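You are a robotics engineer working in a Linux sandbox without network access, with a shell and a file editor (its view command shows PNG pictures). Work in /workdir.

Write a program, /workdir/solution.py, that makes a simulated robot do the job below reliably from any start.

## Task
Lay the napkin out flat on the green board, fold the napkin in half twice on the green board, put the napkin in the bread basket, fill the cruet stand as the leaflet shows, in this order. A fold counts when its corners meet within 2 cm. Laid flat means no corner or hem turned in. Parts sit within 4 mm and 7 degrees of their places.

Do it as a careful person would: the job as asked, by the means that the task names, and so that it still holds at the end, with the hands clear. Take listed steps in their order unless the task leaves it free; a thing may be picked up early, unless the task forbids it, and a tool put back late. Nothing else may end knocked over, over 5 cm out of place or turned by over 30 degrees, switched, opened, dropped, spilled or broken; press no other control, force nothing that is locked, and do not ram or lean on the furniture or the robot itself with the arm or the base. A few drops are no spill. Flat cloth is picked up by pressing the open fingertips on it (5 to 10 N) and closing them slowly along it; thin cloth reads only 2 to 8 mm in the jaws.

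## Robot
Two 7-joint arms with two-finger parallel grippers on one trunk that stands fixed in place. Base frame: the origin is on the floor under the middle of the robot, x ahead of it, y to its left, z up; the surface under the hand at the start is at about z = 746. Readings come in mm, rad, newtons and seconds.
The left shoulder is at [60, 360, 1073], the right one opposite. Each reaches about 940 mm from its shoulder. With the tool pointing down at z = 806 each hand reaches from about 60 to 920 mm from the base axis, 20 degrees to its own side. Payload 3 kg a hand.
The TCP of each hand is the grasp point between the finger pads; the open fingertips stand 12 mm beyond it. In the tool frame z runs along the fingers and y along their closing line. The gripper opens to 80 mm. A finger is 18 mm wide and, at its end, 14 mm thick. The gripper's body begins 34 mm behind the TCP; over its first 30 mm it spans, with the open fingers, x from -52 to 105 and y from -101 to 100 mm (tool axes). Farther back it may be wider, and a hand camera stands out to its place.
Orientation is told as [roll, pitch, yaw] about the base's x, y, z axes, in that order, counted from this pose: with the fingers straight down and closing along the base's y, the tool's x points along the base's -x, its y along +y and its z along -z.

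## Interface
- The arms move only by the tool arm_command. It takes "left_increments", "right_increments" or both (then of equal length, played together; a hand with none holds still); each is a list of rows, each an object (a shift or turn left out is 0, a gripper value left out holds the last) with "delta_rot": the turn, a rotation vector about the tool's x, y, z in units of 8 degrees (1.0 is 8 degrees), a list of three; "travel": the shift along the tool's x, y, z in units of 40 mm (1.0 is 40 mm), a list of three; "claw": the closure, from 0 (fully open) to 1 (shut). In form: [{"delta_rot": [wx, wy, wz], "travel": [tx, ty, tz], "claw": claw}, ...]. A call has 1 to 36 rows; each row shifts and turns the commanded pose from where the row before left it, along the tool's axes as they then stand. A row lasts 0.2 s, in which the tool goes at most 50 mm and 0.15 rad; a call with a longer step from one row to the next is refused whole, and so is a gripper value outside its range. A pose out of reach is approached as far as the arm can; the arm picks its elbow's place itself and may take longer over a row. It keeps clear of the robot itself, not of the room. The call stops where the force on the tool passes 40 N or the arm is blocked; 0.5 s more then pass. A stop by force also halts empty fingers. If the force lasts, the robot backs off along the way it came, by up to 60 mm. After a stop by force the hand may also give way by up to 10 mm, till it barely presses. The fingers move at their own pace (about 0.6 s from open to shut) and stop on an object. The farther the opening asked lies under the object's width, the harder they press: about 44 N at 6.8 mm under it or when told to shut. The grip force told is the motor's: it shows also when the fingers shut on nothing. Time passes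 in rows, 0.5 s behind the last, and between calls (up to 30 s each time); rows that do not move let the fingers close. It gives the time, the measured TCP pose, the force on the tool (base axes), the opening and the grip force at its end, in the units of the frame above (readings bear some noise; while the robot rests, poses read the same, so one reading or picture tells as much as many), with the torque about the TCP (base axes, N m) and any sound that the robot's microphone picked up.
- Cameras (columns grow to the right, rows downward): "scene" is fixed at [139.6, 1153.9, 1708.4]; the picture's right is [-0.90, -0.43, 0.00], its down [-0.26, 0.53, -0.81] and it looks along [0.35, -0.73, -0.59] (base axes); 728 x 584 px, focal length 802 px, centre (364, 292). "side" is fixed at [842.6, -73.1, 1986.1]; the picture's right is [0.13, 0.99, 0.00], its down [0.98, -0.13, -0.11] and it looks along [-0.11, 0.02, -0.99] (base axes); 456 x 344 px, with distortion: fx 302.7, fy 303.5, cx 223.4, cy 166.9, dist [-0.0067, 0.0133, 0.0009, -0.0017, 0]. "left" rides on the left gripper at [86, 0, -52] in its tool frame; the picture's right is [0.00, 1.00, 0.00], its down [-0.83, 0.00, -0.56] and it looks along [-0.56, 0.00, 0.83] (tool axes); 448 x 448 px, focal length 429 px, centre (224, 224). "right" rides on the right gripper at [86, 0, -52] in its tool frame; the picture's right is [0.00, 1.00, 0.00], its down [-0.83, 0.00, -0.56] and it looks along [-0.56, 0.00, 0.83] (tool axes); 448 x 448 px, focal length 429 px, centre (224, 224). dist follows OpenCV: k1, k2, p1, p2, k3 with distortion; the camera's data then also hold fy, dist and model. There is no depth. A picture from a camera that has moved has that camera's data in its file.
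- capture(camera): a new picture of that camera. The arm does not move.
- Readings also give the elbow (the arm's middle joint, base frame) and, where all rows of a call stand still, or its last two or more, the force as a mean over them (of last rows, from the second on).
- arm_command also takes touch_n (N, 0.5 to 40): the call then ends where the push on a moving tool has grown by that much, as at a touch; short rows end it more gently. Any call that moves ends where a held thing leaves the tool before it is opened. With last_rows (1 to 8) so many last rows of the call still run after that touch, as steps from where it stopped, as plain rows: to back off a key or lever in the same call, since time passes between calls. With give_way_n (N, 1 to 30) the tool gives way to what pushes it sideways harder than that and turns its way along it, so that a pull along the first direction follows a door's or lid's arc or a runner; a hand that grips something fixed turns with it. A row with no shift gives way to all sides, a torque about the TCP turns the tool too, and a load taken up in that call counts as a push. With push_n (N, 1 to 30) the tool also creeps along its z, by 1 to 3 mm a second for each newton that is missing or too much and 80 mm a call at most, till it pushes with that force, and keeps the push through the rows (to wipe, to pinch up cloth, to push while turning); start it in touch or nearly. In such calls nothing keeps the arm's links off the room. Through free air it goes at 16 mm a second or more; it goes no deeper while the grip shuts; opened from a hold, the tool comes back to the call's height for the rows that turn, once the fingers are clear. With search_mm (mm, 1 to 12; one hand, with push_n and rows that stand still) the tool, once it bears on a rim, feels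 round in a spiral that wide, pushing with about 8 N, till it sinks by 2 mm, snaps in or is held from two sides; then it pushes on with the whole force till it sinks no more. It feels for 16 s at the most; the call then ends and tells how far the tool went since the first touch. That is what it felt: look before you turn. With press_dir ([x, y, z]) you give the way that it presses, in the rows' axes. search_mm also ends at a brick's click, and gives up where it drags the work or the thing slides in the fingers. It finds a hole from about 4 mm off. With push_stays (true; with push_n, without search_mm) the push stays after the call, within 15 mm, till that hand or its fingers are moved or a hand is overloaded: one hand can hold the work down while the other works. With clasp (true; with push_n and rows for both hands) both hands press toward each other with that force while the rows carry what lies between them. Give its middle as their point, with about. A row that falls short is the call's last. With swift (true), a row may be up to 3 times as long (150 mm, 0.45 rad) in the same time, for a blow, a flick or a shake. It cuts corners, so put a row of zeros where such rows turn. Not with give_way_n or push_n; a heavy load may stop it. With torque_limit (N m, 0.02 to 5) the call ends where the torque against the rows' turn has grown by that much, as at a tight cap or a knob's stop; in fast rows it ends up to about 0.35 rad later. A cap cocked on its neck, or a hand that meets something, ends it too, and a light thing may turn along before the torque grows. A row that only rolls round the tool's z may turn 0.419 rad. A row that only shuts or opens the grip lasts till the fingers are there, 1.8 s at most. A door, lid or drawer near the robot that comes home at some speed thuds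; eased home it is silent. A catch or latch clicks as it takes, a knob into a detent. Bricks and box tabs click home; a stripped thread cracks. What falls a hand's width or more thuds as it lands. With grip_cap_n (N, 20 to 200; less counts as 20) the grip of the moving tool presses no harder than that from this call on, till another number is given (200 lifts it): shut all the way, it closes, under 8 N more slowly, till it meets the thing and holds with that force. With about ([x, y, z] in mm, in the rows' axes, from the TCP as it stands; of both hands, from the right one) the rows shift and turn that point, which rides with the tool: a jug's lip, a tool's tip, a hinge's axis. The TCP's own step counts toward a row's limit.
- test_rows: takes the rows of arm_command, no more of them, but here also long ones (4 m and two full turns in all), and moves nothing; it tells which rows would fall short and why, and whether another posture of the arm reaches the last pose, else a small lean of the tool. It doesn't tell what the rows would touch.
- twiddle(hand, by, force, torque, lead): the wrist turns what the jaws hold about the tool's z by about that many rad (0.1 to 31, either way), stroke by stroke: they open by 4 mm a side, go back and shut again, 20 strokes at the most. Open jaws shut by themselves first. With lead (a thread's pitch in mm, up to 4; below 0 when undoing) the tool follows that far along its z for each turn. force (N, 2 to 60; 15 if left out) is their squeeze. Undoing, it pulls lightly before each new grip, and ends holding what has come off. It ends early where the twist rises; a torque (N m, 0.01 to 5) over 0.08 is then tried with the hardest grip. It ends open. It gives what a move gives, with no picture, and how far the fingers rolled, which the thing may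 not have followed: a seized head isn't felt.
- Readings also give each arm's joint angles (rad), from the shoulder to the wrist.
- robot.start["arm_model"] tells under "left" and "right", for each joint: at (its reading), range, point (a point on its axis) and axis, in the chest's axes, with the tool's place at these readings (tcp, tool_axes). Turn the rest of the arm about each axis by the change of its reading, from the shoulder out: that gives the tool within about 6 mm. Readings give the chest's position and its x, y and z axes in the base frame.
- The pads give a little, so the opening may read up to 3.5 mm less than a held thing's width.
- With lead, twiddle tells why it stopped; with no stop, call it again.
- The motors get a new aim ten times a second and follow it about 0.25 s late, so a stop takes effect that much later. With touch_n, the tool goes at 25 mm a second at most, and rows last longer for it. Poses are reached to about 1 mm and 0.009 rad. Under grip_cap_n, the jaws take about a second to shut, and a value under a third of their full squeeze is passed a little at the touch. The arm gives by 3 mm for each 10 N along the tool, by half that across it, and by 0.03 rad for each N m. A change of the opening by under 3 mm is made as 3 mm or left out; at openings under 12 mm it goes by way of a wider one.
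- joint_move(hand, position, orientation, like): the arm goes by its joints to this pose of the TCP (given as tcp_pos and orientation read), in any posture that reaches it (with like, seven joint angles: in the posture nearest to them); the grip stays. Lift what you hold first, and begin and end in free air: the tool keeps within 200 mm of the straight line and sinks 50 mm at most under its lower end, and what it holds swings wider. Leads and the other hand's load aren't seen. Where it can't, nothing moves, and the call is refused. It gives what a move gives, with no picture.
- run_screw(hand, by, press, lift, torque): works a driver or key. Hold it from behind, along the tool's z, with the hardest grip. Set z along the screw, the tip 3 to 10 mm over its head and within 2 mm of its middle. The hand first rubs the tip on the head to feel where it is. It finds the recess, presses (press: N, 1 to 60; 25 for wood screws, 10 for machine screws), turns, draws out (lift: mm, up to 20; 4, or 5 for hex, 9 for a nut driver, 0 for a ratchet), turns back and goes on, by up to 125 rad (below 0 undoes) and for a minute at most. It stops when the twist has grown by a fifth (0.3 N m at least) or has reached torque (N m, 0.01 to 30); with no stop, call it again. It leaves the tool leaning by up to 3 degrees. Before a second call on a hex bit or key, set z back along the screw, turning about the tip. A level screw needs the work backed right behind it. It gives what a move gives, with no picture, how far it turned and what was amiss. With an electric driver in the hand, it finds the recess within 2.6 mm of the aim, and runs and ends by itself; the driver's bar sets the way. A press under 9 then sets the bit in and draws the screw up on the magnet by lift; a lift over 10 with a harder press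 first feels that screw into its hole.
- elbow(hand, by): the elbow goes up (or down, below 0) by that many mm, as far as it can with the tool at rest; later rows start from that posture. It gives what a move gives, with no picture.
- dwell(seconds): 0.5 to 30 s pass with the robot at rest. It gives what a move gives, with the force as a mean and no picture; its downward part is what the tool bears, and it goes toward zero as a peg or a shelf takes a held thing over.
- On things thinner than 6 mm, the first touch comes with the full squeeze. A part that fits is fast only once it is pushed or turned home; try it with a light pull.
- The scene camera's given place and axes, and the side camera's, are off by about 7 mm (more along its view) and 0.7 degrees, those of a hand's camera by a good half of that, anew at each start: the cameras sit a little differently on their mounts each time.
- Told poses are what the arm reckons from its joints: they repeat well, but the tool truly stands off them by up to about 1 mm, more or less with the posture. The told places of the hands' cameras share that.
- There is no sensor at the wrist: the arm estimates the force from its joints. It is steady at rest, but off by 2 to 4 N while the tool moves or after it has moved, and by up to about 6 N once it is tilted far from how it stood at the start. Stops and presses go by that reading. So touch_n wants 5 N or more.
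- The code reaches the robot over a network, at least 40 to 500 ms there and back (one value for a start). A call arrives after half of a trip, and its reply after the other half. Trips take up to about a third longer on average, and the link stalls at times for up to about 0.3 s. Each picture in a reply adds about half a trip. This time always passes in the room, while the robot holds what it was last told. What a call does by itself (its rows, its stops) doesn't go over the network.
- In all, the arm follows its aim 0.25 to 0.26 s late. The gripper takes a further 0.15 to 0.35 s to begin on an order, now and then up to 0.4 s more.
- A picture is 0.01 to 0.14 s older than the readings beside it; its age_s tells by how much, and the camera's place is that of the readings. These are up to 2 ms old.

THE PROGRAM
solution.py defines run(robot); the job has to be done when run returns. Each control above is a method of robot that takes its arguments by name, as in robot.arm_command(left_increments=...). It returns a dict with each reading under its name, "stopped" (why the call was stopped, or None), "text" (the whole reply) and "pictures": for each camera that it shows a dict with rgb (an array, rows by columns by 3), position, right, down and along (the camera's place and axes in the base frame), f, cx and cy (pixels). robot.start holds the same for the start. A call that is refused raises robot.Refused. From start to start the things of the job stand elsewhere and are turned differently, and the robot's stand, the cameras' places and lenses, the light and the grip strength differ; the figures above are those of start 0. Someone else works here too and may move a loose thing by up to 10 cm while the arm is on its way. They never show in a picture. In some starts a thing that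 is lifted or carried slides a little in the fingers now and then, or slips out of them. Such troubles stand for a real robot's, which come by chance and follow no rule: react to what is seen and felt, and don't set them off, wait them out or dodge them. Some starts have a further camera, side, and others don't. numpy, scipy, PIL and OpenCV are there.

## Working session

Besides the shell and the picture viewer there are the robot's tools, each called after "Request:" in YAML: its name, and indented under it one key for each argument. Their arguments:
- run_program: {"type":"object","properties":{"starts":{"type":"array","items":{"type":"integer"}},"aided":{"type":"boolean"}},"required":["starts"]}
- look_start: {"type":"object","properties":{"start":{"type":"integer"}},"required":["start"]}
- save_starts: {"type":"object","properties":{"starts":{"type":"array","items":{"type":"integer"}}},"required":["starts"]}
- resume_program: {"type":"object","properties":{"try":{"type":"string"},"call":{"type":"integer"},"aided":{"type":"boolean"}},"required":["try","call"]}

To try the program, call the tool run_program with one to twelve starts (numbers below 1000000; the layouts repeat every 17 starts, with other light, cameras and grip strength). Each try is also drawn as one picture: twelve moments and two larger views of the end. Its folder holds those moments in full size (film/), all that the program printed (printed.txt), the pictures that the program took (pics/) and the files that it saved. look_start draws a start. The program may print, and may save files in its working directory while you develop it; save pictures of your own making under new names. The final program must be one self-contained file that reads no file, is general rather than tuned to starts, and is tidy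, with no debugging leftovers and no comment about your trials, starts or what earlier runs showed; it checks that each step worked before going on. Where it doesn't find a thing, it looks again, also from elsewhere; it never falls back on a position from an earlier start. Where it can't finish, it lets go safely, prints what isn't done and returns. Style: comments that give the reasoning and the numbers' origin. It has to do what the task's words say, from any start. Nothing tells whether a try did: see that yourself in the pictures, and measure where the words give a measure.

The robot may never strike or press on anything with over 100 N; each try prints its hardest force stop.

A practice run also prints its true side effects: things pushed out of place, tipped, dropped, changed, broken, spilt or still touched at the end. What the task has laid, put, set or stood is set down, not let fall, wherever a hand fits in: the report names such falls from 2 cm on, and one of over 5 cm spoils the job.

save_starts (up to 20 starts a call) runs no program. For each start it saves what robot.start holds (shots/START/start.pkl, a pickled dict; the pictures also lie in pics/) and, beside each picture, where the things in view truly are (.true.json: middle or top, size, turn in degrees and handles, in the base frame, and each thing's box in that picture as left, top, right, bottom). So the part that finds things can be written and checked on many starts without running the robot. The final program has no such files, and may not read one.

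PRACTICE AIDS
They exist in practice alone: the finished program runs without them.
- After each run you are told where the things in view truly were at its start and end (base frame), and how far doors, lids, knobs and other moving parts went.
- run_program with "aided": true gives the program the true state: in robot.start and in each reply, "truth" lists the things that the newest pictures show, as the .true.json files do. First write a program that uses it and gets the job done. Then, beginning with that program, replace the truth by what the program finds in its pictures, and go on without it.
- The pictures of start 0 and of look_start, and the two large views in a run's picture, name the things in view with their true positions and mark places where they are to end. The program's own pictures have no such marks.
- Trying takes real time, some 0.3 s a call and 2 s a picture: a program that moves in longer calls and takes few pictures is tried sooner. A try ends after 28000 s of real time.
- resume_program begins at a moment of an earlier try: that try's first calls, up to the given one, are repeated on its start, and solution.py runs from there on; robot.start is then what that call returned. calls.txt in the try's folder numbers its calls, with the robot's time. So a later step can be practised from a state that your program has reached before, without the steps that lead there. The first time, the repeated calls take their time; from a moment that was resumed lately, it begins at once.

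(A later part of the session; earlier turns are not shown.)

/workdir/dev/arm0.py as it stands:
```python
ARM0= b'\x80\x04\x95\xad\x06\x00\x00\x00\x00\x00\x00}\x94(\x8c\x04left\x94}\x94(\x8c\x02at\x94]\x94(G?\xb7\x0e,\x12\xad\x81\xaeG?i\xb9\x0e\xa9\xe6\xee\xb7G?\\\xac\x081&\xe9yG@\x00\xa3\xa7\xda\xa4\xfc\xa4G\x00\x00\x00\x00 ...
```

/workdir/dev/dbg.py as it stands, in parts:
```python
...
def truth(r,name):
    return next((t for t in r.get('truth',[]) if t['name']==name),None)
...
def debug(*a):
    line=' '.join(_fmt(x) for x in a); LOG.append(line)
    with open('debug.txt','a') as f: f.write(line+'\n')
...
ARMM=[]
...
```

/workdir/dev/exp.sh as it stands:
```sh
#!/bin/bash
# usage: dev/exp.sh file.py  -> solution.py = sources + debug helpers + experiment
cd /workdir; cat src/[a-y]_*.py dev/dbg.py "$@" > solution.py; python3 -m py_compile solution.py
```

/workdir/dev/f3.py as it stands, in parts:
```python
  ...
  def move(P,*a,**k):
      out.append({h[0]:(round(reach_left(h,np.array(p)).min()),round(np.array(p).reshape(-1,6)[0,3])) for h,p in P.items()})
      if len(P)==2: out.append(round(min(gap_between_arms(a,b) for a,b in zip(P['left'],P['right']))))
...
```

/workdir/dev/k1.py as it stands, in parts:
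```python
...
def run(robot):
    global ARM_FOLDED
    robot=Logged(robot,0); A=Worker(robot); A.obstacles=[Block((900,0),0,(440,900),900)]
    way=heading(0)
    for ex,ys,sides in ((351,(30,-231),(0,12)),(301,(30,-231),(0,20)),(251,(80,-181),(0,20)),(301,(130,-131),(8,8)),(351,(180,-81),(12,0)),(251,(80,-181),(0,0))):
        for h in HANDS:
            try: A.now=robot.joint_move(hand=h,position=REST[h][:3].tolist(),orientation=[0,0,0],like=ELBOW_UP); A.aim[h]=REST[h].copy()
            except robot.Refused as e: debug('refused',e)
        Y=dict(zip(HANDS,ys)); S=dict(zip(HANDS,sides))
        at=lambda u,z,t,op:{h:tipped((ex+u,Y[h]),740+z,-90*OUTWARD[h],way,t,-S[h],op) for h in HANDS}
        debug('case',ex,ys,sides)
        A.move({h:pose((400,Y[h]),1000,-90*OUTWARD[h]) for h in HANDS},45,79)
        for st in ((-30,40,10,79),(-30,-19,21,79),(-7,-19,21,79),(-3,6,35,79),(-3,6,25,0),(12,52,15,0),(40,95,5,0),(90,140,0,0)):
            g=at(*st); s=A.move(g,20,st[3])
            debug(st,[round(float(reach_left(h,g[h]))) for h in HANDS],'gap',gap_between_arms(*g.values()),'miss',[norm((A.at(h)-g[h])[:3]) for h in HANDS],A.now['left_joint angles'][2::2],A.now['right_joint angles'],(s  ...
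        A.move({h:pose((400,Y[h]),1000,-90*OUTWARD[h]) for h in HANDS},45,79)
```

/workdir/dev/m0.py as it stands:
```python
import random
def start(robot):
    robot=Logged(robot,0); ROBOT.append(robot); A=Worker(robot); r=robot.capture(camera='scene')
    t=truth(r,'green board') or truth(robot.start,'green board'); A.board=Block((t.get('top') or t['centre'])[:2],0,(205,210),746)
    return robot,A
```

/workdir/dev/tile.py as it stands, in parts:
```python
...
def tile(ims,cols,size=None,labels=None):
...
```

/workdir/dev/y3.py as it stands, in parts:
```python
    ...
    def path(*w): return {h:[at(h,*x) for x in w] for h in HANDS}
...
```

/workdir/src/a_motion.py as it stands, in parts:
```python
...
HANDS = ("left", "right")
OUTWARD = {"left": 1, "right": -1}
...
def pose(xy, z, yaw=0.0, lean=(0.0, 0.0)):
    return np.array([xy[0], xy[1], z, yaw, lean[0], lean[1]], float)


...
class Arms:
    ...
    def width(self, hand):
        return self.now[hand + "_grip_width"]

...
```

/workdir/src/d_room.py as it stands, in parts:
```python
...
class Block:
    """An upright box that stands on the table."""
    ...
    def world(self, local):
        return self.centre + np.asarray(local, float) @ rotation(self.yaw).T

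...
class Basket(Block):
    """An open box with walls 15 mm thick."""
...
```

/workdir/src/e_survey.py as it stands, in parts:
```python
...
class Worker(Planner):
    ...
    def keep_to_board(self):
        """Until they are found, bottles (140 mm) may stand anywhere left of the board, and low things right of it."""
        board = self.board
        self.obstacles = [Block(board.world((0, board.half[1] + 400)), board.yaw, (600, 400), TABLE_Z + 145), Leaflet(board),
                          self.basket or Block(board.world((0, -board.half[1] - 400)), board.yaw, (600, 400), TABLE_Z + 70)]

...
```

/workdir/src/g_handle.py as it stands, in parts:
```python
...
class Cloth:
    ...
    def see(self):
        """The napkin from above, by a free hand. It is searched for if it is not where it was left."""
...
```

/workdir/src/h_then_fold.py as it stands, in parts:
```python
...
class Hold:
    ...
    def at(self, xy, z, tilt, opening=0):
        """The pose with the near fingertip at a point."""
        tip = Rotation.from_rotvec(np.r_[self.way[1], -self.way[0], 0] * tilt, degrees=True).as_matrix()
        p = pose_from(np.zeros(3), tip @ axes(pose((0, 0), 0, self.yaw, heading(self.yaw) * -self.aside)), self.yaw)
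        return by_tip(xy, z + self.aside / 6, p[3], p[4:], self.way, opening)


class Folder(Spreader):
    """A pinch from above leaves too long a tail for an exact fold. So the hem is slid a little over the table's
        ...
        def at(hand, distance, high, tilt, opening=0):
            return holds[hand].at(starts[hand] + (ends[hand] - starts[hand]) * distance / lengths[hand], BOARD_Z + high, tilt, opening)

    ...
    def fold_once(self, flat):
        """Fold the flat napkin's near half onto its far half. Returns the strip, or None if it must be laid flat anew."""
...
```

```bash
cd /workdir; cat > dev/m5.py <<'P'
def known5(robot):
    ARMM.append(pickle.loads(ARM0)); robot,A=start(robot)
    A.mounts={'left':np.array([-1.1,1.05,1.99,0.24,-0.34,0.28]),'right':np.array([-1.55,0.02,1.59,0.02,-0.27,0.26])}
    A.board=Block((595.6,-60.2),0.107,(205,210),746); A.table_edge=-245; A.basket=Basket((844,-439),-10.2,(124,123),782); A.keep_to_board()
    C=Folder(A); C.place=A.board.world((-100,-30)); return robot,A,C
def watch(robot,A,cams):
    old=A.send
    def send(rows,**k):
        s=old(rows,**k)
        if min(A.at(h)[2] for h in rows)<860:
            for c in cams: r=robot.capture(camera=c)
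            t=truth(robot.capture(camera='scene'),'napkin')
            debug('   w',robot.n,{h[0]:(A.at(h)[:3],A.width(h)) for h in rows},np.array(t['own_corners']) if t else '')
        return s
    A.send=send; return old
P
cat > dev/e1.py <<'P'
class Fake:
    def __init__(s,n,sides): s.quad=n.quad; s.area=n.area*1.02; s.s=np.array(sides,float)
    def sides(s): return s.s
def run(robot):
    robot,A,C=known5(robot); n=C.see(); old=watch(robot,A,['right'])
    strip=C.fold_once(Fake(n,(326,336,338,333)))
P
dev/exp.sh dev/arm0.py dev/m0.py dev/m5.py dev/e1.py
```

```text
(no output)
```

Request:
resume_program:
  try: "083_start5"
  call: 145
  aided: true

```text
start 5: the program ran to its end; ended at 400 s after 39 calls; force stops 0; side effects: none; picture: runs/084_start5/film.png
truly, at the start (base frame, mm): napkin middle [533.0, -399.0, 755.0], its own corners [[599.0, -341.0, 741.0], [636.0, -435.0, 742.0], [475.0, -535.0, 741.0], [452.0, -281.0, 742.0]], 38% lying open; green board top [595.0, -60.0, 746.0], turned 90.0 degrees; bread basket top [843.0, -439.0, 745.0], turned -100.0 degrees; cruet stand middle [727.0, 287.0, 796.0], turned -85.0 degrees; oil cruet middle [497.0, 211.0, 810.0], turned 88.0 degrees; chilli oil bottle middle [605.0, 260.0, 789.0], turned 158.0 degrees; vinegar cruet middle [721.0, 442.0, 810.0], turned -142.0 degrees; salt shaker middle [466.0, 275.0, 773.0], turned 173.0 degrees; toothpick holder middle [398.0, 177.0, 771.0], turned -162.0 degrees; pepper shaker middle [563.0, 457.0, 773.0], turned -13.0 degrees; bread basket middle [843.0, -439.0, 760.0], turned -100.0 degrees
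truly, at the end (base frame, mm): napkin middle [584.0, -98.0, 749.0], its own corners [[656.0, 63.0, 747.0], [651.0, -260.0, 750.0], [680.0, -248.0, 748.0], [659.0, 61.0, 747.0]], 50% lying open; green board top [595.0, -60.0, 746.0], turned 90.0 degrees; bread basket top [843.0, -439.0, 745.0], turned -100.0 degrees; cruet stand middle [727.0, 287.0, 796.0], turned -85.0 degrees; oil cruet middle [497.0, 211.0, 810.0], turned 88.0 degrees; chilli oil bottle middle [605.0, 260.0, 789.0], turned 158.0 degrees; vinegar cruet middle [721.0, 442.0, 810.0], turned -142.0 degrees; salt shaker middle [466.0, 275.0, 773.0], turned 173.0 degrees; toothpick holder middle [398.0, 177.0, 771.0], turned -162.0 degrees; pepper shaker middle [563.0, 457.0, 773.0], turned -13.0 degrees
```

```bash
cd /workdir; cut -c1-200 runs/084*/debug.txt; ls runs/084*/pics | grep -v json
```

```text
  snap 1 0.97 [[659 69 748] [659 -248 750] [334 -261 731] [334 55 753]] 758
hem [18.7 22.3] [-266 -37] 0.61
   w 8 {l:[[358 33 792] 80] r:[[358 -226 793] 80]} [[659 69 748] [659 -248 750] [334 -261 731] [334 55 753]]
   w 11 {l:[[377 32 746] 80] r:[[377 -225 748] 80]} [[659 69 748] [659 -248 750] [337 -261 733] [337 55 753]]
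   w 14 {l:[[374 32 778] 80] r:[[373 -226 780] 80]} [[659 69 748] [659 -248 750] [335 -253 758] [350 54 763]]
   w 17 {l:[[344 31 757] 15.9] r:[[344 -227 759] 11.2]} [[654 67 748] [655 -252 750] [353 -253 756] [353 54 755]]
   w 20 {l:[[344 31 757] 1.80] r:[[343 -226 759] 2.20]} [[651 63 748] [646 -257 750] [347 -256 755] [348 55 756]]
scoop None [1.80 2.20] [0.00 10.1]
   w 23 {l:[[620 38 822] 1.80] r:[[623 -216 823] 2.10]} [[651 63 748] [646 -257 750] [626 -245 818] [622 63 817]]
   w 26 {l:[[646 40 772] 1.80] r:[[649 -216 773] 2.20]} [[653 63 749] [648 -259 751] [662 -239 766] [647 64 768]]
   w 29 {l:[[668 38 771] 50] r:[[672 -215 771] 50]} [[656 63 747] [651 -260 750] [680 -248 748] [659 61 747]]
   w 32 {l:[[668 38 770] 50] r:[[673 -215 771] 50]} [[656 63 747] [651 -260 750] [680 -248 748] [659 61 747]]
   w 35 {l:[[668 38 820] 50] r:[[673 -215 821] 50]} [[656 63 747] [651 -260 750] [680 -248 748] [659 61 747]]
  snap 2 0.50 [[656 63 747] [651 -260 750] [680 -248 748] [659 61 747]] 763
folded? [-1.00 6.8] [1.74 -6.2] [6.5 1.07 3.8 12.3] 3.9
182_right.png
183_scene.png
186_right.png
189_right.png
190_scene.png
192_right.png
193_scene.png
195_right.png
196_scene.png
198_right.png
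199_scene.png
201_right.png
202_scene.png
204_right.png
205_scene.png
207_right.png
208_scene.png
210_right.png
211_scene.png
213_right.png
214_scene.png
216_right.png
217_scene.png
221_right.png
```

```bash
cd /workdir; python3 - <<'P'
import sys,cv2; sys.path.insert(0,'dev'); from tile import tile
n=[192,195,198,201,204,207,210,213]
cv2.imwrite('view/a.png',tile([cv2.imread(f'runs/084_start5/pics/{i}_right.png') for i in n],4,340,[str(i) for i in n]))
P
```

```text
(no output)
```

View /workdir/view/a.png

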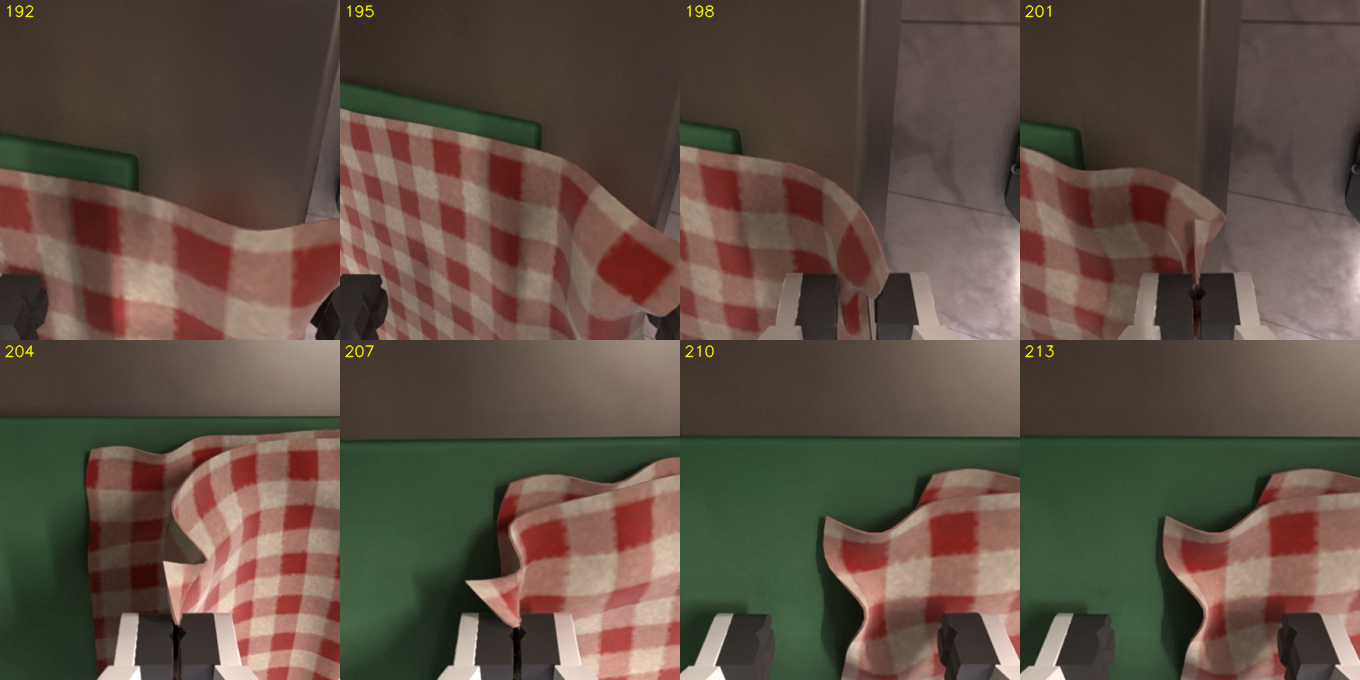

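```bash
cd /workdir; python3 - <<'P'
s=open('dev/k1.py').read()
s=s.replace("((351,(30,-231),(0,12)),(301,(30,-231),(0,20)),(251,(80,-181),(0,20)),(301,(130,-131),(8,8)),(351,(180,-81),(12,0)),(251,(80,-181),(0,0)))","((451,(61,-61),(-9,-9)),(451,(61,-61),(-4,-4)),(351,(11,-111),(-15,-15)),(301,(11,-111),(-15,-15)),(301,(11,-111),(-20,-5)),(251,(61,-61),(-15,-15)),(251,(61,-61),(-10,-10)))")
s=s.replace("A.move({h:pose((400,Y[h]),1000,-90*OUTWARD[h]) for h in HANDS},45,79)","A.move(at(50,260,0,79),45,79)")
s=s.replace("((-30,40,10,79),(-30,-19,21,79),(-7,-19,21,79),(-3,6,35,79),(-3,6,25,0),(12,52,15,0),(40,95,5,0),(90,140,0,0))","((-30,38,8,79),(-30,-16,21,79),(-3,9,35,79),(-3,9,22,0),(12,52,15,0),(90,140,0,0))")
s=s.replace("A.obstacles=[Block((900,0),0,(440,900),900)]","A.obstacles=[Block((900,0),0,(440,900),900)]")
s=s.replace("            g=at(*st);","            if ex>400: st=(st[0]-60,st[1]+60,*st[2:])\n            g=at(*st);")
open('dev/k1.py','w').write(s)
P
dev/exp.sh dev/k1.py
```

```text
(no output)
```

Request:
run_program:
  starts: [8]
  aided: true

```text
start 8: the program ran to its end; ended at 152 s after 70 calls; force stops 0; side effects: none; picture: runs/085_start8/film.png
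truly, at the start (base frame, mm): napkin middle [607.0, -441.0, 756.0], its own corners [[656.0, -415.0, 741.0], [699.0, -469.0, 749.0], [631.0, -557.0, 741.0], [491.0, -367.0, 743.0]], 32% lying open; green board top [695.0, -60.0, 746.0], turned 90.0 degrees; bread basket top [930.0, -409.0, 745.0], turned -93.0 degrees; cruet stand middle [802.0, 292.0, 796.0], turned -20.0 degrees; oil cruet middle [637.0, 192.0, 810.0], turned 117.0 degrees; chilli oil bottle middle [563.0, 221.0, 789.0], turned 71.0 degrees; vinegar cruet middle [582.0, 325.0, 810.0], turned -96.0 degrees; salt shaker middle [634.0, 258.0, 773.0], turned -62.0 degrees; toothpick holder middle [822.0, 442.0, 771.0], turned -64.0 degrees; pepper shaker middle [703.0, 167.0, 773.0], turned -72.0 degrees; cruet stand leaflet middle [1032.0, 272.0, 873.0], turned -94.0 degrees
truly, at the end (base frame, mm): napkin middle [607.0, -441.0, 756.0], its own corners [[656.0, -415.0, 741.0], [699.0, -469.0, 749.0], [631.0, -557.0, 741.0], [491.0, -367.0, 743.0]], 32% lying open; green board top [695.0, -60.0, 746.0], turned 90.0 degrees; bread basket top [930.0, -409.0, 745.0], turned -93.0 degrees; cruet stand middle [802.0, 292.0, 796.0], turned -20.0 degrees; oil cruet middle [637.0, 192.0, 810.0], turned 117.0 degrees; chilli oil bottle middle [563.0, 221.0, 789.0], turned 71.0 degrees; vinegar cruet middle [582.0, 325.0, 810.0], turned -96.0 degrees; salt shaker middle [634.0, 258.0, 773.0], turned -62.0 degrees; toothpick holder middle [822.0, 442.0, 771.0], turned -64.0 degrees; pepper shaker middle [703.0, 167.0, 773.0], turned -72.0 degrees
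```

```bash
cd /workdir; cut -c1-220 runs/085*/debug.txt
```

```text
case 451 [61 -61] [-9 -9]
[-90 98 8 79] [93 93] gap 2.68 miss [0.95 0.44] [0.32 -0.05 -0.84] [0.38 0.13 0.31 2.69 -0.05 0.12 -0.84] 
[-90 44 21 79] [77 77] gap 2.68 miss [0.90 0.91] [-0.84 -0.66 -0.14] [1.48 0.44 -0.81 2.70 -0.60 -0.32 -0.20] 
[-63 69 35 79] [67 67] gap 2.68 miss [0.40 0.95] [-1.13 -0.39 -0.20] [1.89 0.65 -1.13 2.76 -0.38 -0.48 -0.22] 
[-63 69 22 0] [66 66] gap 2.68 miss [0.62 0.50] [-0.93 -0.60 -0.18] [1.61 0.42 -0.92 2.74 -0.59 -0.31 -0.19] 
[-48 112 15 0] [79 79] gap 2.68 miss [0.81 0.66] [-0.22 -0.51 -0.44] [0.85 0.11 -0.21 2.72 -0.48 0.02 -0.47] 
[30 200 0 0] [187 187] gap 2.68 miss [0.58 0.46] [0.07 0.21 -1.15] [0.53 0.04 0.06 2.38 0.22 0.64 -1.15] 
case 451 [61 -61] [-4 -4]
[-90 98 8 79] [104 104] gap -25.4 miss [0.35 0.22] [0.55 -0.45 -0.50] [0.34 0.13 0.33 2.65 -0.33 0.23 -0.59] 
[-90 44 21 79] [85 85] gap -25.4 miss [0.44 0.98] [0.09 -1.66 0.65] [0.82 0.30 -0.22 2.51 -1.62 0.09 0.65] 
[-63 69 35 79] [74 74] gap -25.4 miss [0.99 1.12] [0.12 -1.94 0.94] [0.85 0.21 -0.18 2.51 -1.95 0.30 0.98] 
[-63 69 22 0] [74 74] gap -25.4 miss [0.56 0.57] [0.10 -1.63 0.63] [0.83 0.25 -0.20 2.55 -1.62 0.12 0.66] 
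[-48 112 15 0] [89 89] gap -25.4 miss [0.82 0.89] [0.26 -0.78 -0.21] [0.64 0.10 0.01 2.67 -0.68 0.16 -0.28] 
[30 200 0 0] [198 198] gap -25.4 miss [0.81 1.13] [0.40 0.05 -1.00] [0.47 0.06 0.13 2.35 0.08 0.70 -1.02] 
case 351 [11 -111] [-15 -15]
[-30 38 8 79] [101 37] gap 36 miss [0.79 0.59] [0.37 0.39 -1.12] [0.56 0.30 0.29 2.57 1.98 -0.01 -2.73] 
[-30 -16 21 79] [105 47] gap 36 miss [0.34 1.18] [0.19 0.45 -1.12] [1.37 0.49 -0.50 2.51 2.79 0.26 -3.4] 
  !! 26  [left (row 2: joint 6 at its end (1 is at the shoulder); short by ] sw [-16 -27]
[-3 9 35 79] [96 40] gap 36 miss [21.9 12.3] [-0.42 0.05 -0.58] [1.85 0.61 -0.87 2.57 2.85 0.35 -3.3] the left hand fell short by 22 mm
[-3 9 22 0] [94 34] gap 36 miss [0.53 0.31] [-0.37 -0.02 -0.55] [1.81 0.59 -0.80 2.59 2.63 0.34 -3.1] 
[12 52 15 0] [90 26] gap 36 miss [0.82 0.64] [-0.25 -0.26 -0.50] [1.61 0.34 -0.69 2.60 2.20 0.18 -2.80] 
[90 140 0 0] [163 109] gap 36 miss [0.95 0.76] [0.98 -0.09 -0.85] [1.43 0.04 -0.85 2.61 0.62 0.43 -1.55] 
case 301 [11 -111] [-15 -15]
[-30 38 8 79] [71 2] gap 36 miss [1.15 0.51] [0.43 0.51 -1.11] [0.92 0.24 0.04 2.63 2.24 0.04 -2.87] 
[-30 -16 21 79] [80 19] gap 36 miss [0.23 0.80] [-0.26 0.13 -0.58] [1.70 0.50 -0.66 2.62 2.86 0.30 -3.3] 
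  !! 36  [left (row 1: joint 6 at its end (1 is at the shoulder); short by ] sw [-19 -27]
[-3 9 35 79] [70 10] gap 36 miss [32 25.8] [-0.49 -0.03 -0.38] [1.98 0.60 -0.85 2.65 2.85 0.34 -3.2] the left hand fell short by 32 mm
[-3 9 22 0] [69 7] gap 36 miss [0.86 0.83] [-0.48 -0.03 -0.38] [1.99 0.56 -0.83 2.67 2.77 0.32 -3.1] 
[12 52 15 0] [62 -8] gap 36 miss [1.10 1.03] [-0.43 -0.26 -0.37] [1.85 0.32 -0.81 2.68 2.37 0.17 -2.86] 
[90 140 0 0] [125 66] gap 36 miss [0.99 1.04] [1.24 -0.18 -0.73] [1.38 -0.12 -0.77 2.77 0.40 0.33 -1.33] 
case 301 [11 -111] [-20 -5]
[-30 38 8 79] [64 17] gap 21.7 miss [0.36 0.60] [0.13 2.29 -2.82] [0.73 0.23 -0.19 2.77 -1.37 -0.05 0.34] 
[-30 -16 21 79] [78 24] gap 21.7 miss [0.62 0.50] [-0.56 2.85 -3.2] [0.60 0.37 0.10 2.62 -2.33 0.27 1.41] 
[-3 9 35 79] [68 11] gap 21.7 miss [0.73 0.34] [-0.97 2.85 -2.88] [0.67 0.24 0.11 2.72 -2.28 0.50 1.42] 
[-3 9 22 0] [67 11] gap 21.7 miss [0.35 0.09] [-0.87 2.57 -2.62] [0.63 0.31 0.10 2.67 -2.27 0.29 1.39] 
[12 52 15 0] [55 5] gap 21.7 miss [0.45 1.10] [-0.84 2.21 -2.46] [0.66 0.19 -0.08 2.70 -1.87 0.06 0.87] 
[90 140 0 0] [114 86] gap 21.7 miss [1.23 0.53] [-1.01 1.00 -1.62] [0.43 -0.07 0.21 2.71 0.20 0.45 -1.10] 
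case 251 [61 -61] [-15 -15]
[-30 38 8 79] [7 7] gap 36 miss [1.01 0.51] [-2.02 -1.99 0.77] [1.28 0.27 -0.12 2.58 2.43 0.01 -2.85] 
[-30 -16 21 79] [25 25] gap 36 miss [0.65 0.91] [-2.08 -2.37 0.98] [2.05 0.60 -0.73 2.57 2.86 0.22 -3.0] 
[-3 9 35 79] [13 13] gap 36 miss [0.47 0.52] [-1.96 -2.41 1.06] [2.51 0.89 -0.99 2.61 2.85 0.24 -2.71] 
[-3 9 22 0] [14 14] gap 36 miss [1.22 0.35] [-2.03 -2.35 1.00] [2.37 0.72 -0.88 2.63 2.64 0.27 -2.57] 
[12 52 15 0] [-1 -1] gap 36 miss [0.87 0.64] [-1.88 -2.09 0.80] [2.22 0.42 -0.90 2.67 2.31 0.16 -2.48] 
[90 140 0 0] [54 54] gap 36 miss [0.52 0.78] [-1.59 -1.20 -0.05] [1.61 -0.14 -0.83 2.81 0.30 0.26 -1.08] 
case 251 [61 -61] [-10 -10]
[-30 38 8 79] [15 15] gap 8.3 miss [0.44 0.86] [-0.11 -0.02 -0.56] [1.10 0.23 -0.11 2.94 -0.02 -0.24 -0.56] 
[-30 -16 21 79] [28 28] gap 8.3 miss [0.53 0.56] [-0.42 0.14 -0.41] [1.63 0.58 -0.42 2.89 0.14 -0.57 -0.42] 
[-3 9 35 79] [16 16] gap 8.3 miss [0.73 1.14] [-0.90 0.01 -0.04] [2.24 0.80 -0.90 2.94 0.01 -0.57 -0.04] 
[-3 9 22 0] [17 17] gap 8.3 miss [0.47 0.34] [-0.78 -0.20 -0.02] [2.00 0.66 -0.78 2.92 -0.20 -0.56 -0.03] 
[12 52 15 0] [6 6] gap 8.3 miss [0.70 0.61] [-0.91 -0.38 -0.16] [1.89 0.33 -0.90 2.95 -0.38 -0.33 -0.16] 
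[90 140 0 0] [66 66] gap 8.3 miss [0.59 0.37] [0.27 0.41 -1.11] [0.53 -0.09 0.30 2.77 0.41 0.36 -1.11] 
```

```bash
cd /workdir; wc -l src/*.py dev/*.py; cat src/a_motion.py
```

```text
   165 src/a_motion.py
   140 src/b_camera.py
    85 src/c_body.py
   155 src/d_room.py
   197 src/e_survey.py
   135 src/f_napkin.py
   248 src/g_handle.py
   217 src/h_spread.py
   217 src/h_then_fold.py
   182 src/i_parts.py
   283 src/j_cruet.py
     1 dev/arm0.py
     9 dev/base.py
     5 dev/crop.py
    60 dev/dbg.py
     6 dev/e1.py
    11 dev/f1.py
    10 dev/f2.py
    17 dev/f3.py
    15 dev/fake.py
    20 dev/k1.py
    64 dev/lib0.py
     5 dev/m0.py
     6 dev/m1.py
    23 dev/m2.py
    24 dev/m3.py
     5 dev/m4.py
    15 dev/m5.py
    10 dev/mont.py
    12 dev/mont2.py
     7 dev/n0.py
    26 dev/n1.py
     8 dev/n2.py
     3 dev/n3.py
     9 dev/pst.py
     9 dev/summ.py
    13 dev/t1.py
    12 dev/t2.py
    28 dev/t3.py
    12 dev/t4.py
    13 dev/t5.py
    12 dev/t6.py
    15 dev/t7.py
     7 dev/t8.py
    16 dev/t9.py
    18 dev/tile.py
    16 dev/w1.py
    17 dev/w2.py
    14 dev/x1.py
    26 dev/x2.py
    24 dev/x3.py
    26 dev/x4.py
    21 dev/x5.py
    14 dev/x6.py
    19 dev/x7.py
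    21 dev/x_common.py
    20 dev/y1.py
    30 dev/y10.py
    26 dev/y11.py
     8 dev/y12.py
    26 dev/y13.py
    25 dev/y14.py
    21 dev/y15.py
    11 dev/y16.py
    25 dev/y17.py
    19 dev/y18.py
    33 dev/y19.py
    22 dev/y2.py
    11 dev/y20.py
    18 dev/y21.py
    19 dev/y22.py
    10 dev/y23.py
    21 dev/y24.py
    29 dev/y3.py
    18 dev/y4.py
    11 dev/y5.py
    18 dev/y6.py
    15 dev/y7.py
    14 dev/y8.py
     8 dev/y9.py
    44 dev/y_common.py
    25 dev/y_e.py
   123 dev/y_pair.py
    29 dev/y_s.py
   147 dev/y_z.py
    32 dev/y_z2.py
    17 dev/z1.py
    18 dev/z2.py
     5 dev/z3.py
    25 dev/z4.py
     7 dev/z5.py
  3678 total
import contextlib
import copy
import functools
import itertools
import math

import cv2
import numpy as np
from scipy import ndimage, optimize, signal
from scipy.spatial.transform import Rotation

HANDS = ("left", "right")
OUTWARD = {"left": 1, "right": -1}


class GiveUp(Exception):
    """A step cannot be finished."""


def other_hand(hand):
    return HANDS[hand == "left"]


def unit(v):
    v = np.asarray(v, float)
    return v / max(np.linalg.norm(v), 1e-9)


def heading(degrees):
    return np.array([math.cos(math.radians(degrees)), math.sin(math.radians(degrees))])


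def bearing(v):
    return math.degrees(math.atan2(v[1], v[0]))


def wrap(degrees, period=360.0):
    return (degrees + period / 2) % period - period / 2


def norm(v):
    return float(np.linalg.norm(v))


# ----------------------------------------------------------------------------- poses
# A pose is (x, y, z, yaw, lean_x, lean_y) in mm and degrees. The tool is turned by yaw
# about the vertical and then tipped so that its fingers point along the lean vector.
# Yaw is never wrapped, so a straight blend of two poses stays inside the wrist's range.

TOOL_DOWN = np.diag([-1.0, 1.0, -1.0])


def pose(xy, z, yaw=0.0, lean=(0.0, 0.0)):
    return np.array([xy[0], xy[1], z, yaw, lean[0], lean[1]], float)


def raised(p, dz):
    return p + [0, 0, dz, 0, 0, 0]


def blend(path, at):
    """Poses between the waypoints of a path; whole numbers are the waypoints themselves."""
    return np.column_stack([np.interp(at, np.arange(len(path)), column) for column in np.transpose(path)])


def axes(p):
    """The tool's axes as columns, for one pose or for an array of poses."""
    p = np.asarray(p, float)
    zero = np.zeros_like(p[..., 0])
    tip = Rotation.from_rotvec(np.stack([p[..., 5], -p[..., 4], zero], -1), degrees=True)
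    turn = Rotation.from_rotvec(np.stack([zero, zero, p[..., 3]], -1), degrees=True)
    return (tip * turn).as_matrix() @ TOOL_DOWN


def pose_from(position, tool_axes, near_yaw):
    z = tool_axes[:, 2]
    lean = unit(z[:2]) * math.degrees(math.atan2(norm(z[:2]), -z[2]))
    turn = axes(pose((0, 0), 0, 0, lean)).T @ tool_axes
    yaw = -math.degrees(math.atan2(turn[1, 0], turn[0, 0]))
    return pose(position, position[2], near_yaw + wrap(yaw - near_yaw), lean)


class Arms:
    """Turns waypoints into rows and keeps track of where the hands were sent."""

    def __init__(self, robot):
        self.robot = robot
        self.now = robot.start
        self.aim = {}
        for hand in HANDS:
            shoulder, *_, wrist = self.now[hand + "_joint angles"]
            self.aim[hand] = pose((0, 0), 0, math.degrees(wrist - shoulder) * (1 if hand == "left" else -1))
            self.aim[hand] = self.at(hand)

    def tool_axes(self, hand):
        return Rotation.from_euler("xyz", self.now[hand + "_orientation"]).as_matrix() @ TOOL_DOWN

    def at(self, hand):
        return pose_from(self.now[hand + "_tcp_pos"], self.tool_axes(hand), self.aim[hand][3])

    def width(self, hand):
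        return self.now[hand + "_grip_width"]

    def force(self, hand):
        return np.array(self.now[hand + "_ft_force"], float)

    def send(self, rows, **options):
        self.now = self.robot.arm_command(**{h + "_increments": r for h, r in rows.items()}, **options)
        return self.now["stopped"]

    def resync(self, hand):
        """After a stop the commanded pose is unknown: the arm gives 0.3 mm per N along the tool."""
        self.aim[hand] = raised(self.at(hand), -0.3 * max(self.force(hand)[2], 0.0))

    def move(self, paths, step=45.0, opening=None, **options):
        """Play one waypoint or a list of them for each hand, in step. Returns why it stopped, or None.

        The opening is one value, or a list with one for the start and one for each waypoint."""
        paths = {h: np.vstack([self.aim[h], p]) for h, p in paths.items()}
        legs = np.array([np.diff(p, axis=0) for p in paths.values()])
        turn = np.abs(legs[..., 3]) + np.linalg.norm(legs[..., 4:], axis=-1)
        # A row may turn 8.6 degrees; slow moves turn more slowly too.
        cost = np.maximum(np.linalg.norm(legs[..., :3], axis=-1) / step, turn / min(8.0, 2 + step / 5)).max(0)
        if np.all(np.abs(legs[..., [0, 1, 2, 4, 5]]) < 1e-6) and step >= 45:
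            cost = turn.max(0) / 22
        stations = np.r_[0, np.cumsum(np.maximum(cost, 1e-6))]
        times = np.linspace(0, stations[-1], math.ceil(stations[-1] - 1e-9) + 1)
        claws = [{}] * len(times) if opening is None else [
            {"claw": 1 - w / 80} for w in np.interp(times, stations, np.broadcast_to(opening, len(stations)))]
        tracks, rows = {}, {}
        for hand, path in paths.items():
            track = blend(path, np.interp(times, stations, np.arange(len(path))))
            frames = axes(track)
            back = frames[:-1].transpose(0, 2, 1)
            shifts = np.einsum("nij,nj->ni", back, np.diff(track[:, :3], axis=0)) / 40
            turns = Rotation.from_matrix(back @ frames[1:]).as_rotvec(degrees=True) / 8
            tracks[hand] = track
            rows[hand] = [{"travel": s.tolist(), "delta_rot": t.tolist(), **c} for s, t, c in zip(shifts, turns, claws[1:])]
        for first in range(0, len(times) - 1, 36):
            stopped = self.send({h: r[first:first + 36] for h, r in rows.items()}, **options)
            for hand, track in tracks.items():
                self.aim[hand] = track[min(first + 36, len(times) - 1)]
                miss = self.at(hand) - self.aim[hand]
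                if norm(miss[:3]) > 12 or norm(miss[3:]) > 4:
                    stopped = stopped or f"the {hand} hand fell short by {norm(miss[:3]):.0f} mm"
            for hand in tracks:
                miss = self.at(hand) - self.aim[hand]
                if stopped or "push_n" in options:
                    self.resync(hand)
                elif norm(self.force(hand)) < 4.5 and (norm(miss[:3]) > 1.6 or norm(miss[3:]) > 0.8):
                    self.aim[hand] = self.at(hand)
            if stopped:
                return stopped
        return None

    def grip(self, hands, openings, **options):
        """Drive the jaws through a list of openings (mm) with the tools at rest."""
        stopped = self.send({h: [{"claw": 1 - w / 80} for w in openings] for h in hands}, **options)
        if stopped or "push_n" in options:
            for hand in hands:
                self.resync(hand)
        return stopped

    def wait(self, seconds):
        self.now = self.robot.dwell(seconds=seconds)
```

```bash
cd /workdir; cat src/b_camera.py src/c_body.py
```

```text
# ----------------------------------------------------------------------------- cameras

CAMERA_AT = np.array([86.0, 0.0, -52.0])    # on the hand, in tool axes
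CAMERA_TILT = 34.3                          # degrees between its view and the fingers


def camera_pose(target, distance, yaw, slant=0.0):
    """The pose that sees a point from that far, from straight above or slanted forward by some degrees."""
    p = pose((0, 0), 0, yaw, heading(yaw) * (slant - CAMERA_TILT))
    along = np.r_[heading(yaw) * math.sin(math.radians(slant)), -math.cos(math.radians(slant))]
    p[:3] = np.asarray(target, float) - along * distance - axes(p) @ CAMERA_AT
    return p


def on_level(xy, z):
    xy = np.asarray(xy, float)
    return np.concatenate([xy, np.broadcast_to(z, xy.shape[:-1])[..., None]], -1)


def sample(image, pixels):
    """Bilinear values of an image at an array of (column, row) places."""
    where = [pixels[..., 1], pixels[..., 0]]
    if image.ndim == 2:
        return ndimage.map_coordinates(image.astype(np.float32), where, order=1, mode="nearest")
    return np.stack([sample(image[..., k], pixels) for k in range(image.shape[2])], -1)


def redness(rgb):
    """About -0.2 on the board, 0.1 on the table and on white checks, 0.55 on red checks."""
    rgb = np.asarray(rgb, np.float32)
    return (rgb[..., 0] - rgb[..., 1]) / (rgb[..., 0] + rgb[..., 1] + 8)


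def pinkness(rgb):
    """Free of shading and nearly of colour cast: -0.6 on the board, 0 on the table, 0.2 on pink and 0.9 on red checks."""
    return np.log(np.maximum(rgb, 0) + 12) @ np.array([1, -2, 1], np.float32)


def is_green(rgb):
    """The board's green; the oil is a yellow green with as much red in it as green."""
    rgb = np.asarray(rgb, np.float32)
    return (redness(rgb) < -0.09) & (rgb[..., 2] > 0.4 * rgb[..., 1]) & (rgb[..., 2] < 0.97 * rgb[..., 1])


def disc(radius):
    size = 2 * round(radius) + 1
    return cv2.getStructuringElement(cv2.MORPH_ELLIPSE, (size, size))


def opened(mask, radius):
    return cv2.morphologyEx(mask.astype(np.uint8), cv2.MORPH_OPEN, disc(radius)) > 0


def closed(mask, radius):
    return cv2.morphologyEx(mask.astype(np.uint8), cv2.MORPH_CLOSE, disc(radius)) > 0


def grown(mask, radius):
    return cv2.dilate(mask.astype(np.uint8), disc(radius)) > 0


def largest(mask):
    labels, count = ndimage.label(mask)
    return labels == 1 + np.argmax(np.bincount(labels.ravel())[1:]) if count else mask


class View:
    """A picture with its pinhole camera. `seen` leaves out what the hand's own fingers cover."""

    def __init__(self, picture, mount=np.zeros(6), opening=None):
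        self.rgb = np.asarray(picture["rgb"])
        self.focal = picture["f"]
        self.centre = np.array([picture["cx"], picture["cy"]]) - 0.5
        self.told_position = np.array(picture["position"], float)
        self.told_frame = np.column_stack([picture[k] for k in ("right", "down", "along")])
        self.correct(mount)
        self.seen = np.ones(self.rgb.shape[:2], bool)
        if opening is not None:
            # The fingertips are about 100 mm from the lens and show below row 335 of 448.
            rows, columns = np.indices(self.seen.shape)
            aside = np.abs(columns - self.centre[0]) / self.focal * 100 - opening / 2
            self.seen = (rows < 0.72 * len(rows)) | (aside < -12) | (aside > 30)

    def correct(self, mount):
        """Apply the mount's error: a shift (mm) and a turn (degrees), both in the camera's own axes."""
        self.position = self.told_position + self.told_frame @ mount[:3]
        self.frame = self.told_frame @ Rotation.from_rotvec(mount[3:], degrees=True).as_matrix()

    def project(self, points):
        local = (np.asarray(points, float) - self.position) @ self.frame
        return local[..., :2] / np.maximum(local[..., 2:], 1e-3) * self.focal + self.centre

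    def rays(self, pixels):
        flat = (np.asarray(pixels, float) - self.centre) / self.focal
        return np.concatenate([flat, np.ones_like(flat[..., :1])], -1) @ self.frame.T

    def locate(self, pixels, z):
        """Where the pixels' rays meet a level."""
        rays = self.rays(pixels)
        return (self.position + rays * ((z - self.position[2]) / np.minimum(rays[..., 2:], -1e-3)))[..., :2]

    def shows(self, points):
        pixels = np.round(self.project(points)).astype(int)
        inner = np.clip(pixels, 1, np.array(self.seen.shape[::-1]) - 2)
        return (inner == pixels).all(-1) & self.seen[inner[..., 1], inner[..., 0]]

    def hide(self, points):
        """Leave out what a solid with these corner points covers."""
        points = np.asarray(points, float)
        depth = (points - self.position) @ self.frame[:, 2] - 30
        ahead, behind = points[depth > 0], points[depth <= 0]
        if not len(ahead):
            return
        # What reaches behind the lens is cut off just before it.
        part = (depth[depth > 0, None] / (depth[depth > 0, None] - depth[depth <= 0]))[..., None]
        points = np.vstack([ahead, (ahead[:, None] + part * (behind - ahead[:, None])).reshape(-1, 3)])
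        cover = np.zeros(self.seen.shape, np.uint8)
        cv2.fillConvexPoly(cover, cv2.convexHull(self.project(points).round().astype(np.int32)), 1)
        self.seen = self.seen & ~grown(cover, 2)

    def colours(self, points):
        return sample(self.rgb, self.project(points))


class Plan:
    """One level of a view, redrawn from straight above: columns along x, rows along y, `scale` pixels a mm."""

    def __init__(self, view, centre, half, z, scale=1.0):
        self.view, self.origin, self.scale = view, np.subtract(centre, half), scale
        rows, columns = np.indices((round(2 * half * scale),) * 2)
        self.xy = self.origin + np.stack([columns, rows], -1) / scale
        points = on_level(self.xy, z)
        self.rgb = cv2.remap(view.rgb, view.project(points).astype(np.float32), None, cv2.INTER_CUBIC,
                             borderMode=cv2.BORDER_REPLICATE).astype(np.float32)
        self.seen = view.shows(points)

    def at(self, image, xy):
        return sample(image, (np.asarray(xy, float) - self.origin) * self.scale)


# ----------------------------------------------------------------------------- reach and clearance

SHOULDER = {"left": np.array([60.0, 360.0, 1073.0]), "right": np.array([60.0, -360.0, 1073.0])}
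ARM_SPAN = 719.0        # shoulder to wrist centre with the arm straight, from the arm model
ARM_FOLDED = 230.0      # the same with the elbow 5 degrees from its end
WRIST_BACK = 207.0      # the wrist centre lies this far behind the TCP ...
WRIST_ASIDE = 88.0      # ... and this far off the tool's axis, toward the shoulder
# Joint 7 turns from -209 to 119 degrees (mirrored on the right); 15 degrees are kept in hand.
YAW_RANGE = {"left": (-194.0, 104.0), "right": (-104.0, 194.0)}


def wrist_centres(hand, poses):
    z = axes(poses)[..., 2]
    on_axis = poses[..., :3] - WRIST_BACK * z
    home = SHOULDER[hand] - on_axis
    home -= z * (home * z).sum(-1, keepdims=True)
    return on_axis + WRIST_ASIDE * home / np.linalg.norm(home, axis=-1, keepdims=True)


def reach_left(hand, poses):
    """How many mm of reach are to spare at each pose; none at all where the wrist cannot turn that far."""
    poses = np.asarray(poses, float)
    arm = wrist_centres(hand, poses) - SHOULDER[hand]
    turn = poses[..., 3] - np.degrees(np.arctan2(arm[..., 1], arm[..., 0]))
    low, high = YAW_RANGE[hand]
    far = np.linalg.norm(arm, axis=-1)
    spare = np.minimum(ARM_SPAN - far, far - ARM_FOLDED)
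    return np.where((turn < low) | (turn > high), -1000.0, spare)


def box_points(x, y, z, pitch):
    """Points on the faces of a box given by its three ranges."""
    ticks = [np.linspace(a, b, max(2, math.ceil(abs(b - a) / pitch) + 1)) for a, b in (x, y, z)]
    grid = np.stack(np.meshgrid(*ticks, indexing="ij"), -1)
    inner = np.zeros(grid.shape[:3], bool)
    inner[1:-1, 1:-1, 1:-1] = True
    return grid[~inner]


def finger_points(opening):
    """The pads are 18 x 14 mm; toward the body the fingers bend outward by 12 mm."""
    half = opening / 2
    finger = np.vstack([box_points((-9, 9), (half, half + 14), (-6, 12), 6),
                        box_points((-10, 10), (half + 10, half + 20), (-15, -15), 6),
                        box_points((-11, 11), (half + 12, half + 26), (-34, -24), 8)])
    return np.vstack([finger, finger * [1, -1, 1]])


def body_points():
    """The gripper behind the fingers, as measured in pictures of one hand taken by the other."""
    around = np.array([heading(a) for a in range(0, 360, 20)])
    parts = [box_points((-20, 20), (-102, 102), (-62, -34), 10),
             box_points((-27, 27), (-102, 102), (-122, -76), 16),
             box_points((-52, -25), (-16, 16), (-90, -54), 10),
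             box_points((76, 110), (-16, 16), (-93, -58), 11)]
    parts += [box_points((x, x), (-8, 8), (-122 + 0.45 * x, -106 + 0.45 * x), 16) for x in range(30, 80, 10)]
    parts += [np.column_stack([around * radius, np.full(len(around), z)])
              for radius, z in ((46, -120), (90, -125), (90, -155), (46, -190), (60, -230), (60, -300))]
    return np.vstack(parts)


BODY = body_points()


def hand_points(poses, points):
    poses = np.asarray(poses, float)
    return poses[..., None, :3] + points @ np.swapaxes(axes(poses), -1, -2)


def arm_points(hand, p):
    """A coarse outline of hand, wrist and forearm, as centres and radii of balls."""
    tool = np.array([[0, y, z] for y in (-75, -25, 25, 75) for z in (-55, -95)] +
                    [[0, 0, -5], [93, 0, -75], [-35, 0, -72], [0, 0, -150], [0, 0, -210], [0, 0, -260]], float)
    radii = [33] * 8 + [30, 25, 25, 85, 55, 55] + [85, 70, 70]
    wrist = wrist_centres(hand, p)
    elbow = (wrist + SHOULDER[hand]) / 2 + [0, 0, 180]
    forearm = [wrist + (elbow - wrist) * k for k in (0, 0.3, 0.6)]
    return np.vstack([hand_points(p, tool), forearm]), np.array(radii, float)


def gap_between_arms(left, right):
    (a, ra), (b, rb) = arm_points("left", left), arm_points("right", right)
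    return float((np.linalg.norm(a[:, None] - b[None], axis=-1) - ra[:, None] - rb[None]).min())
```

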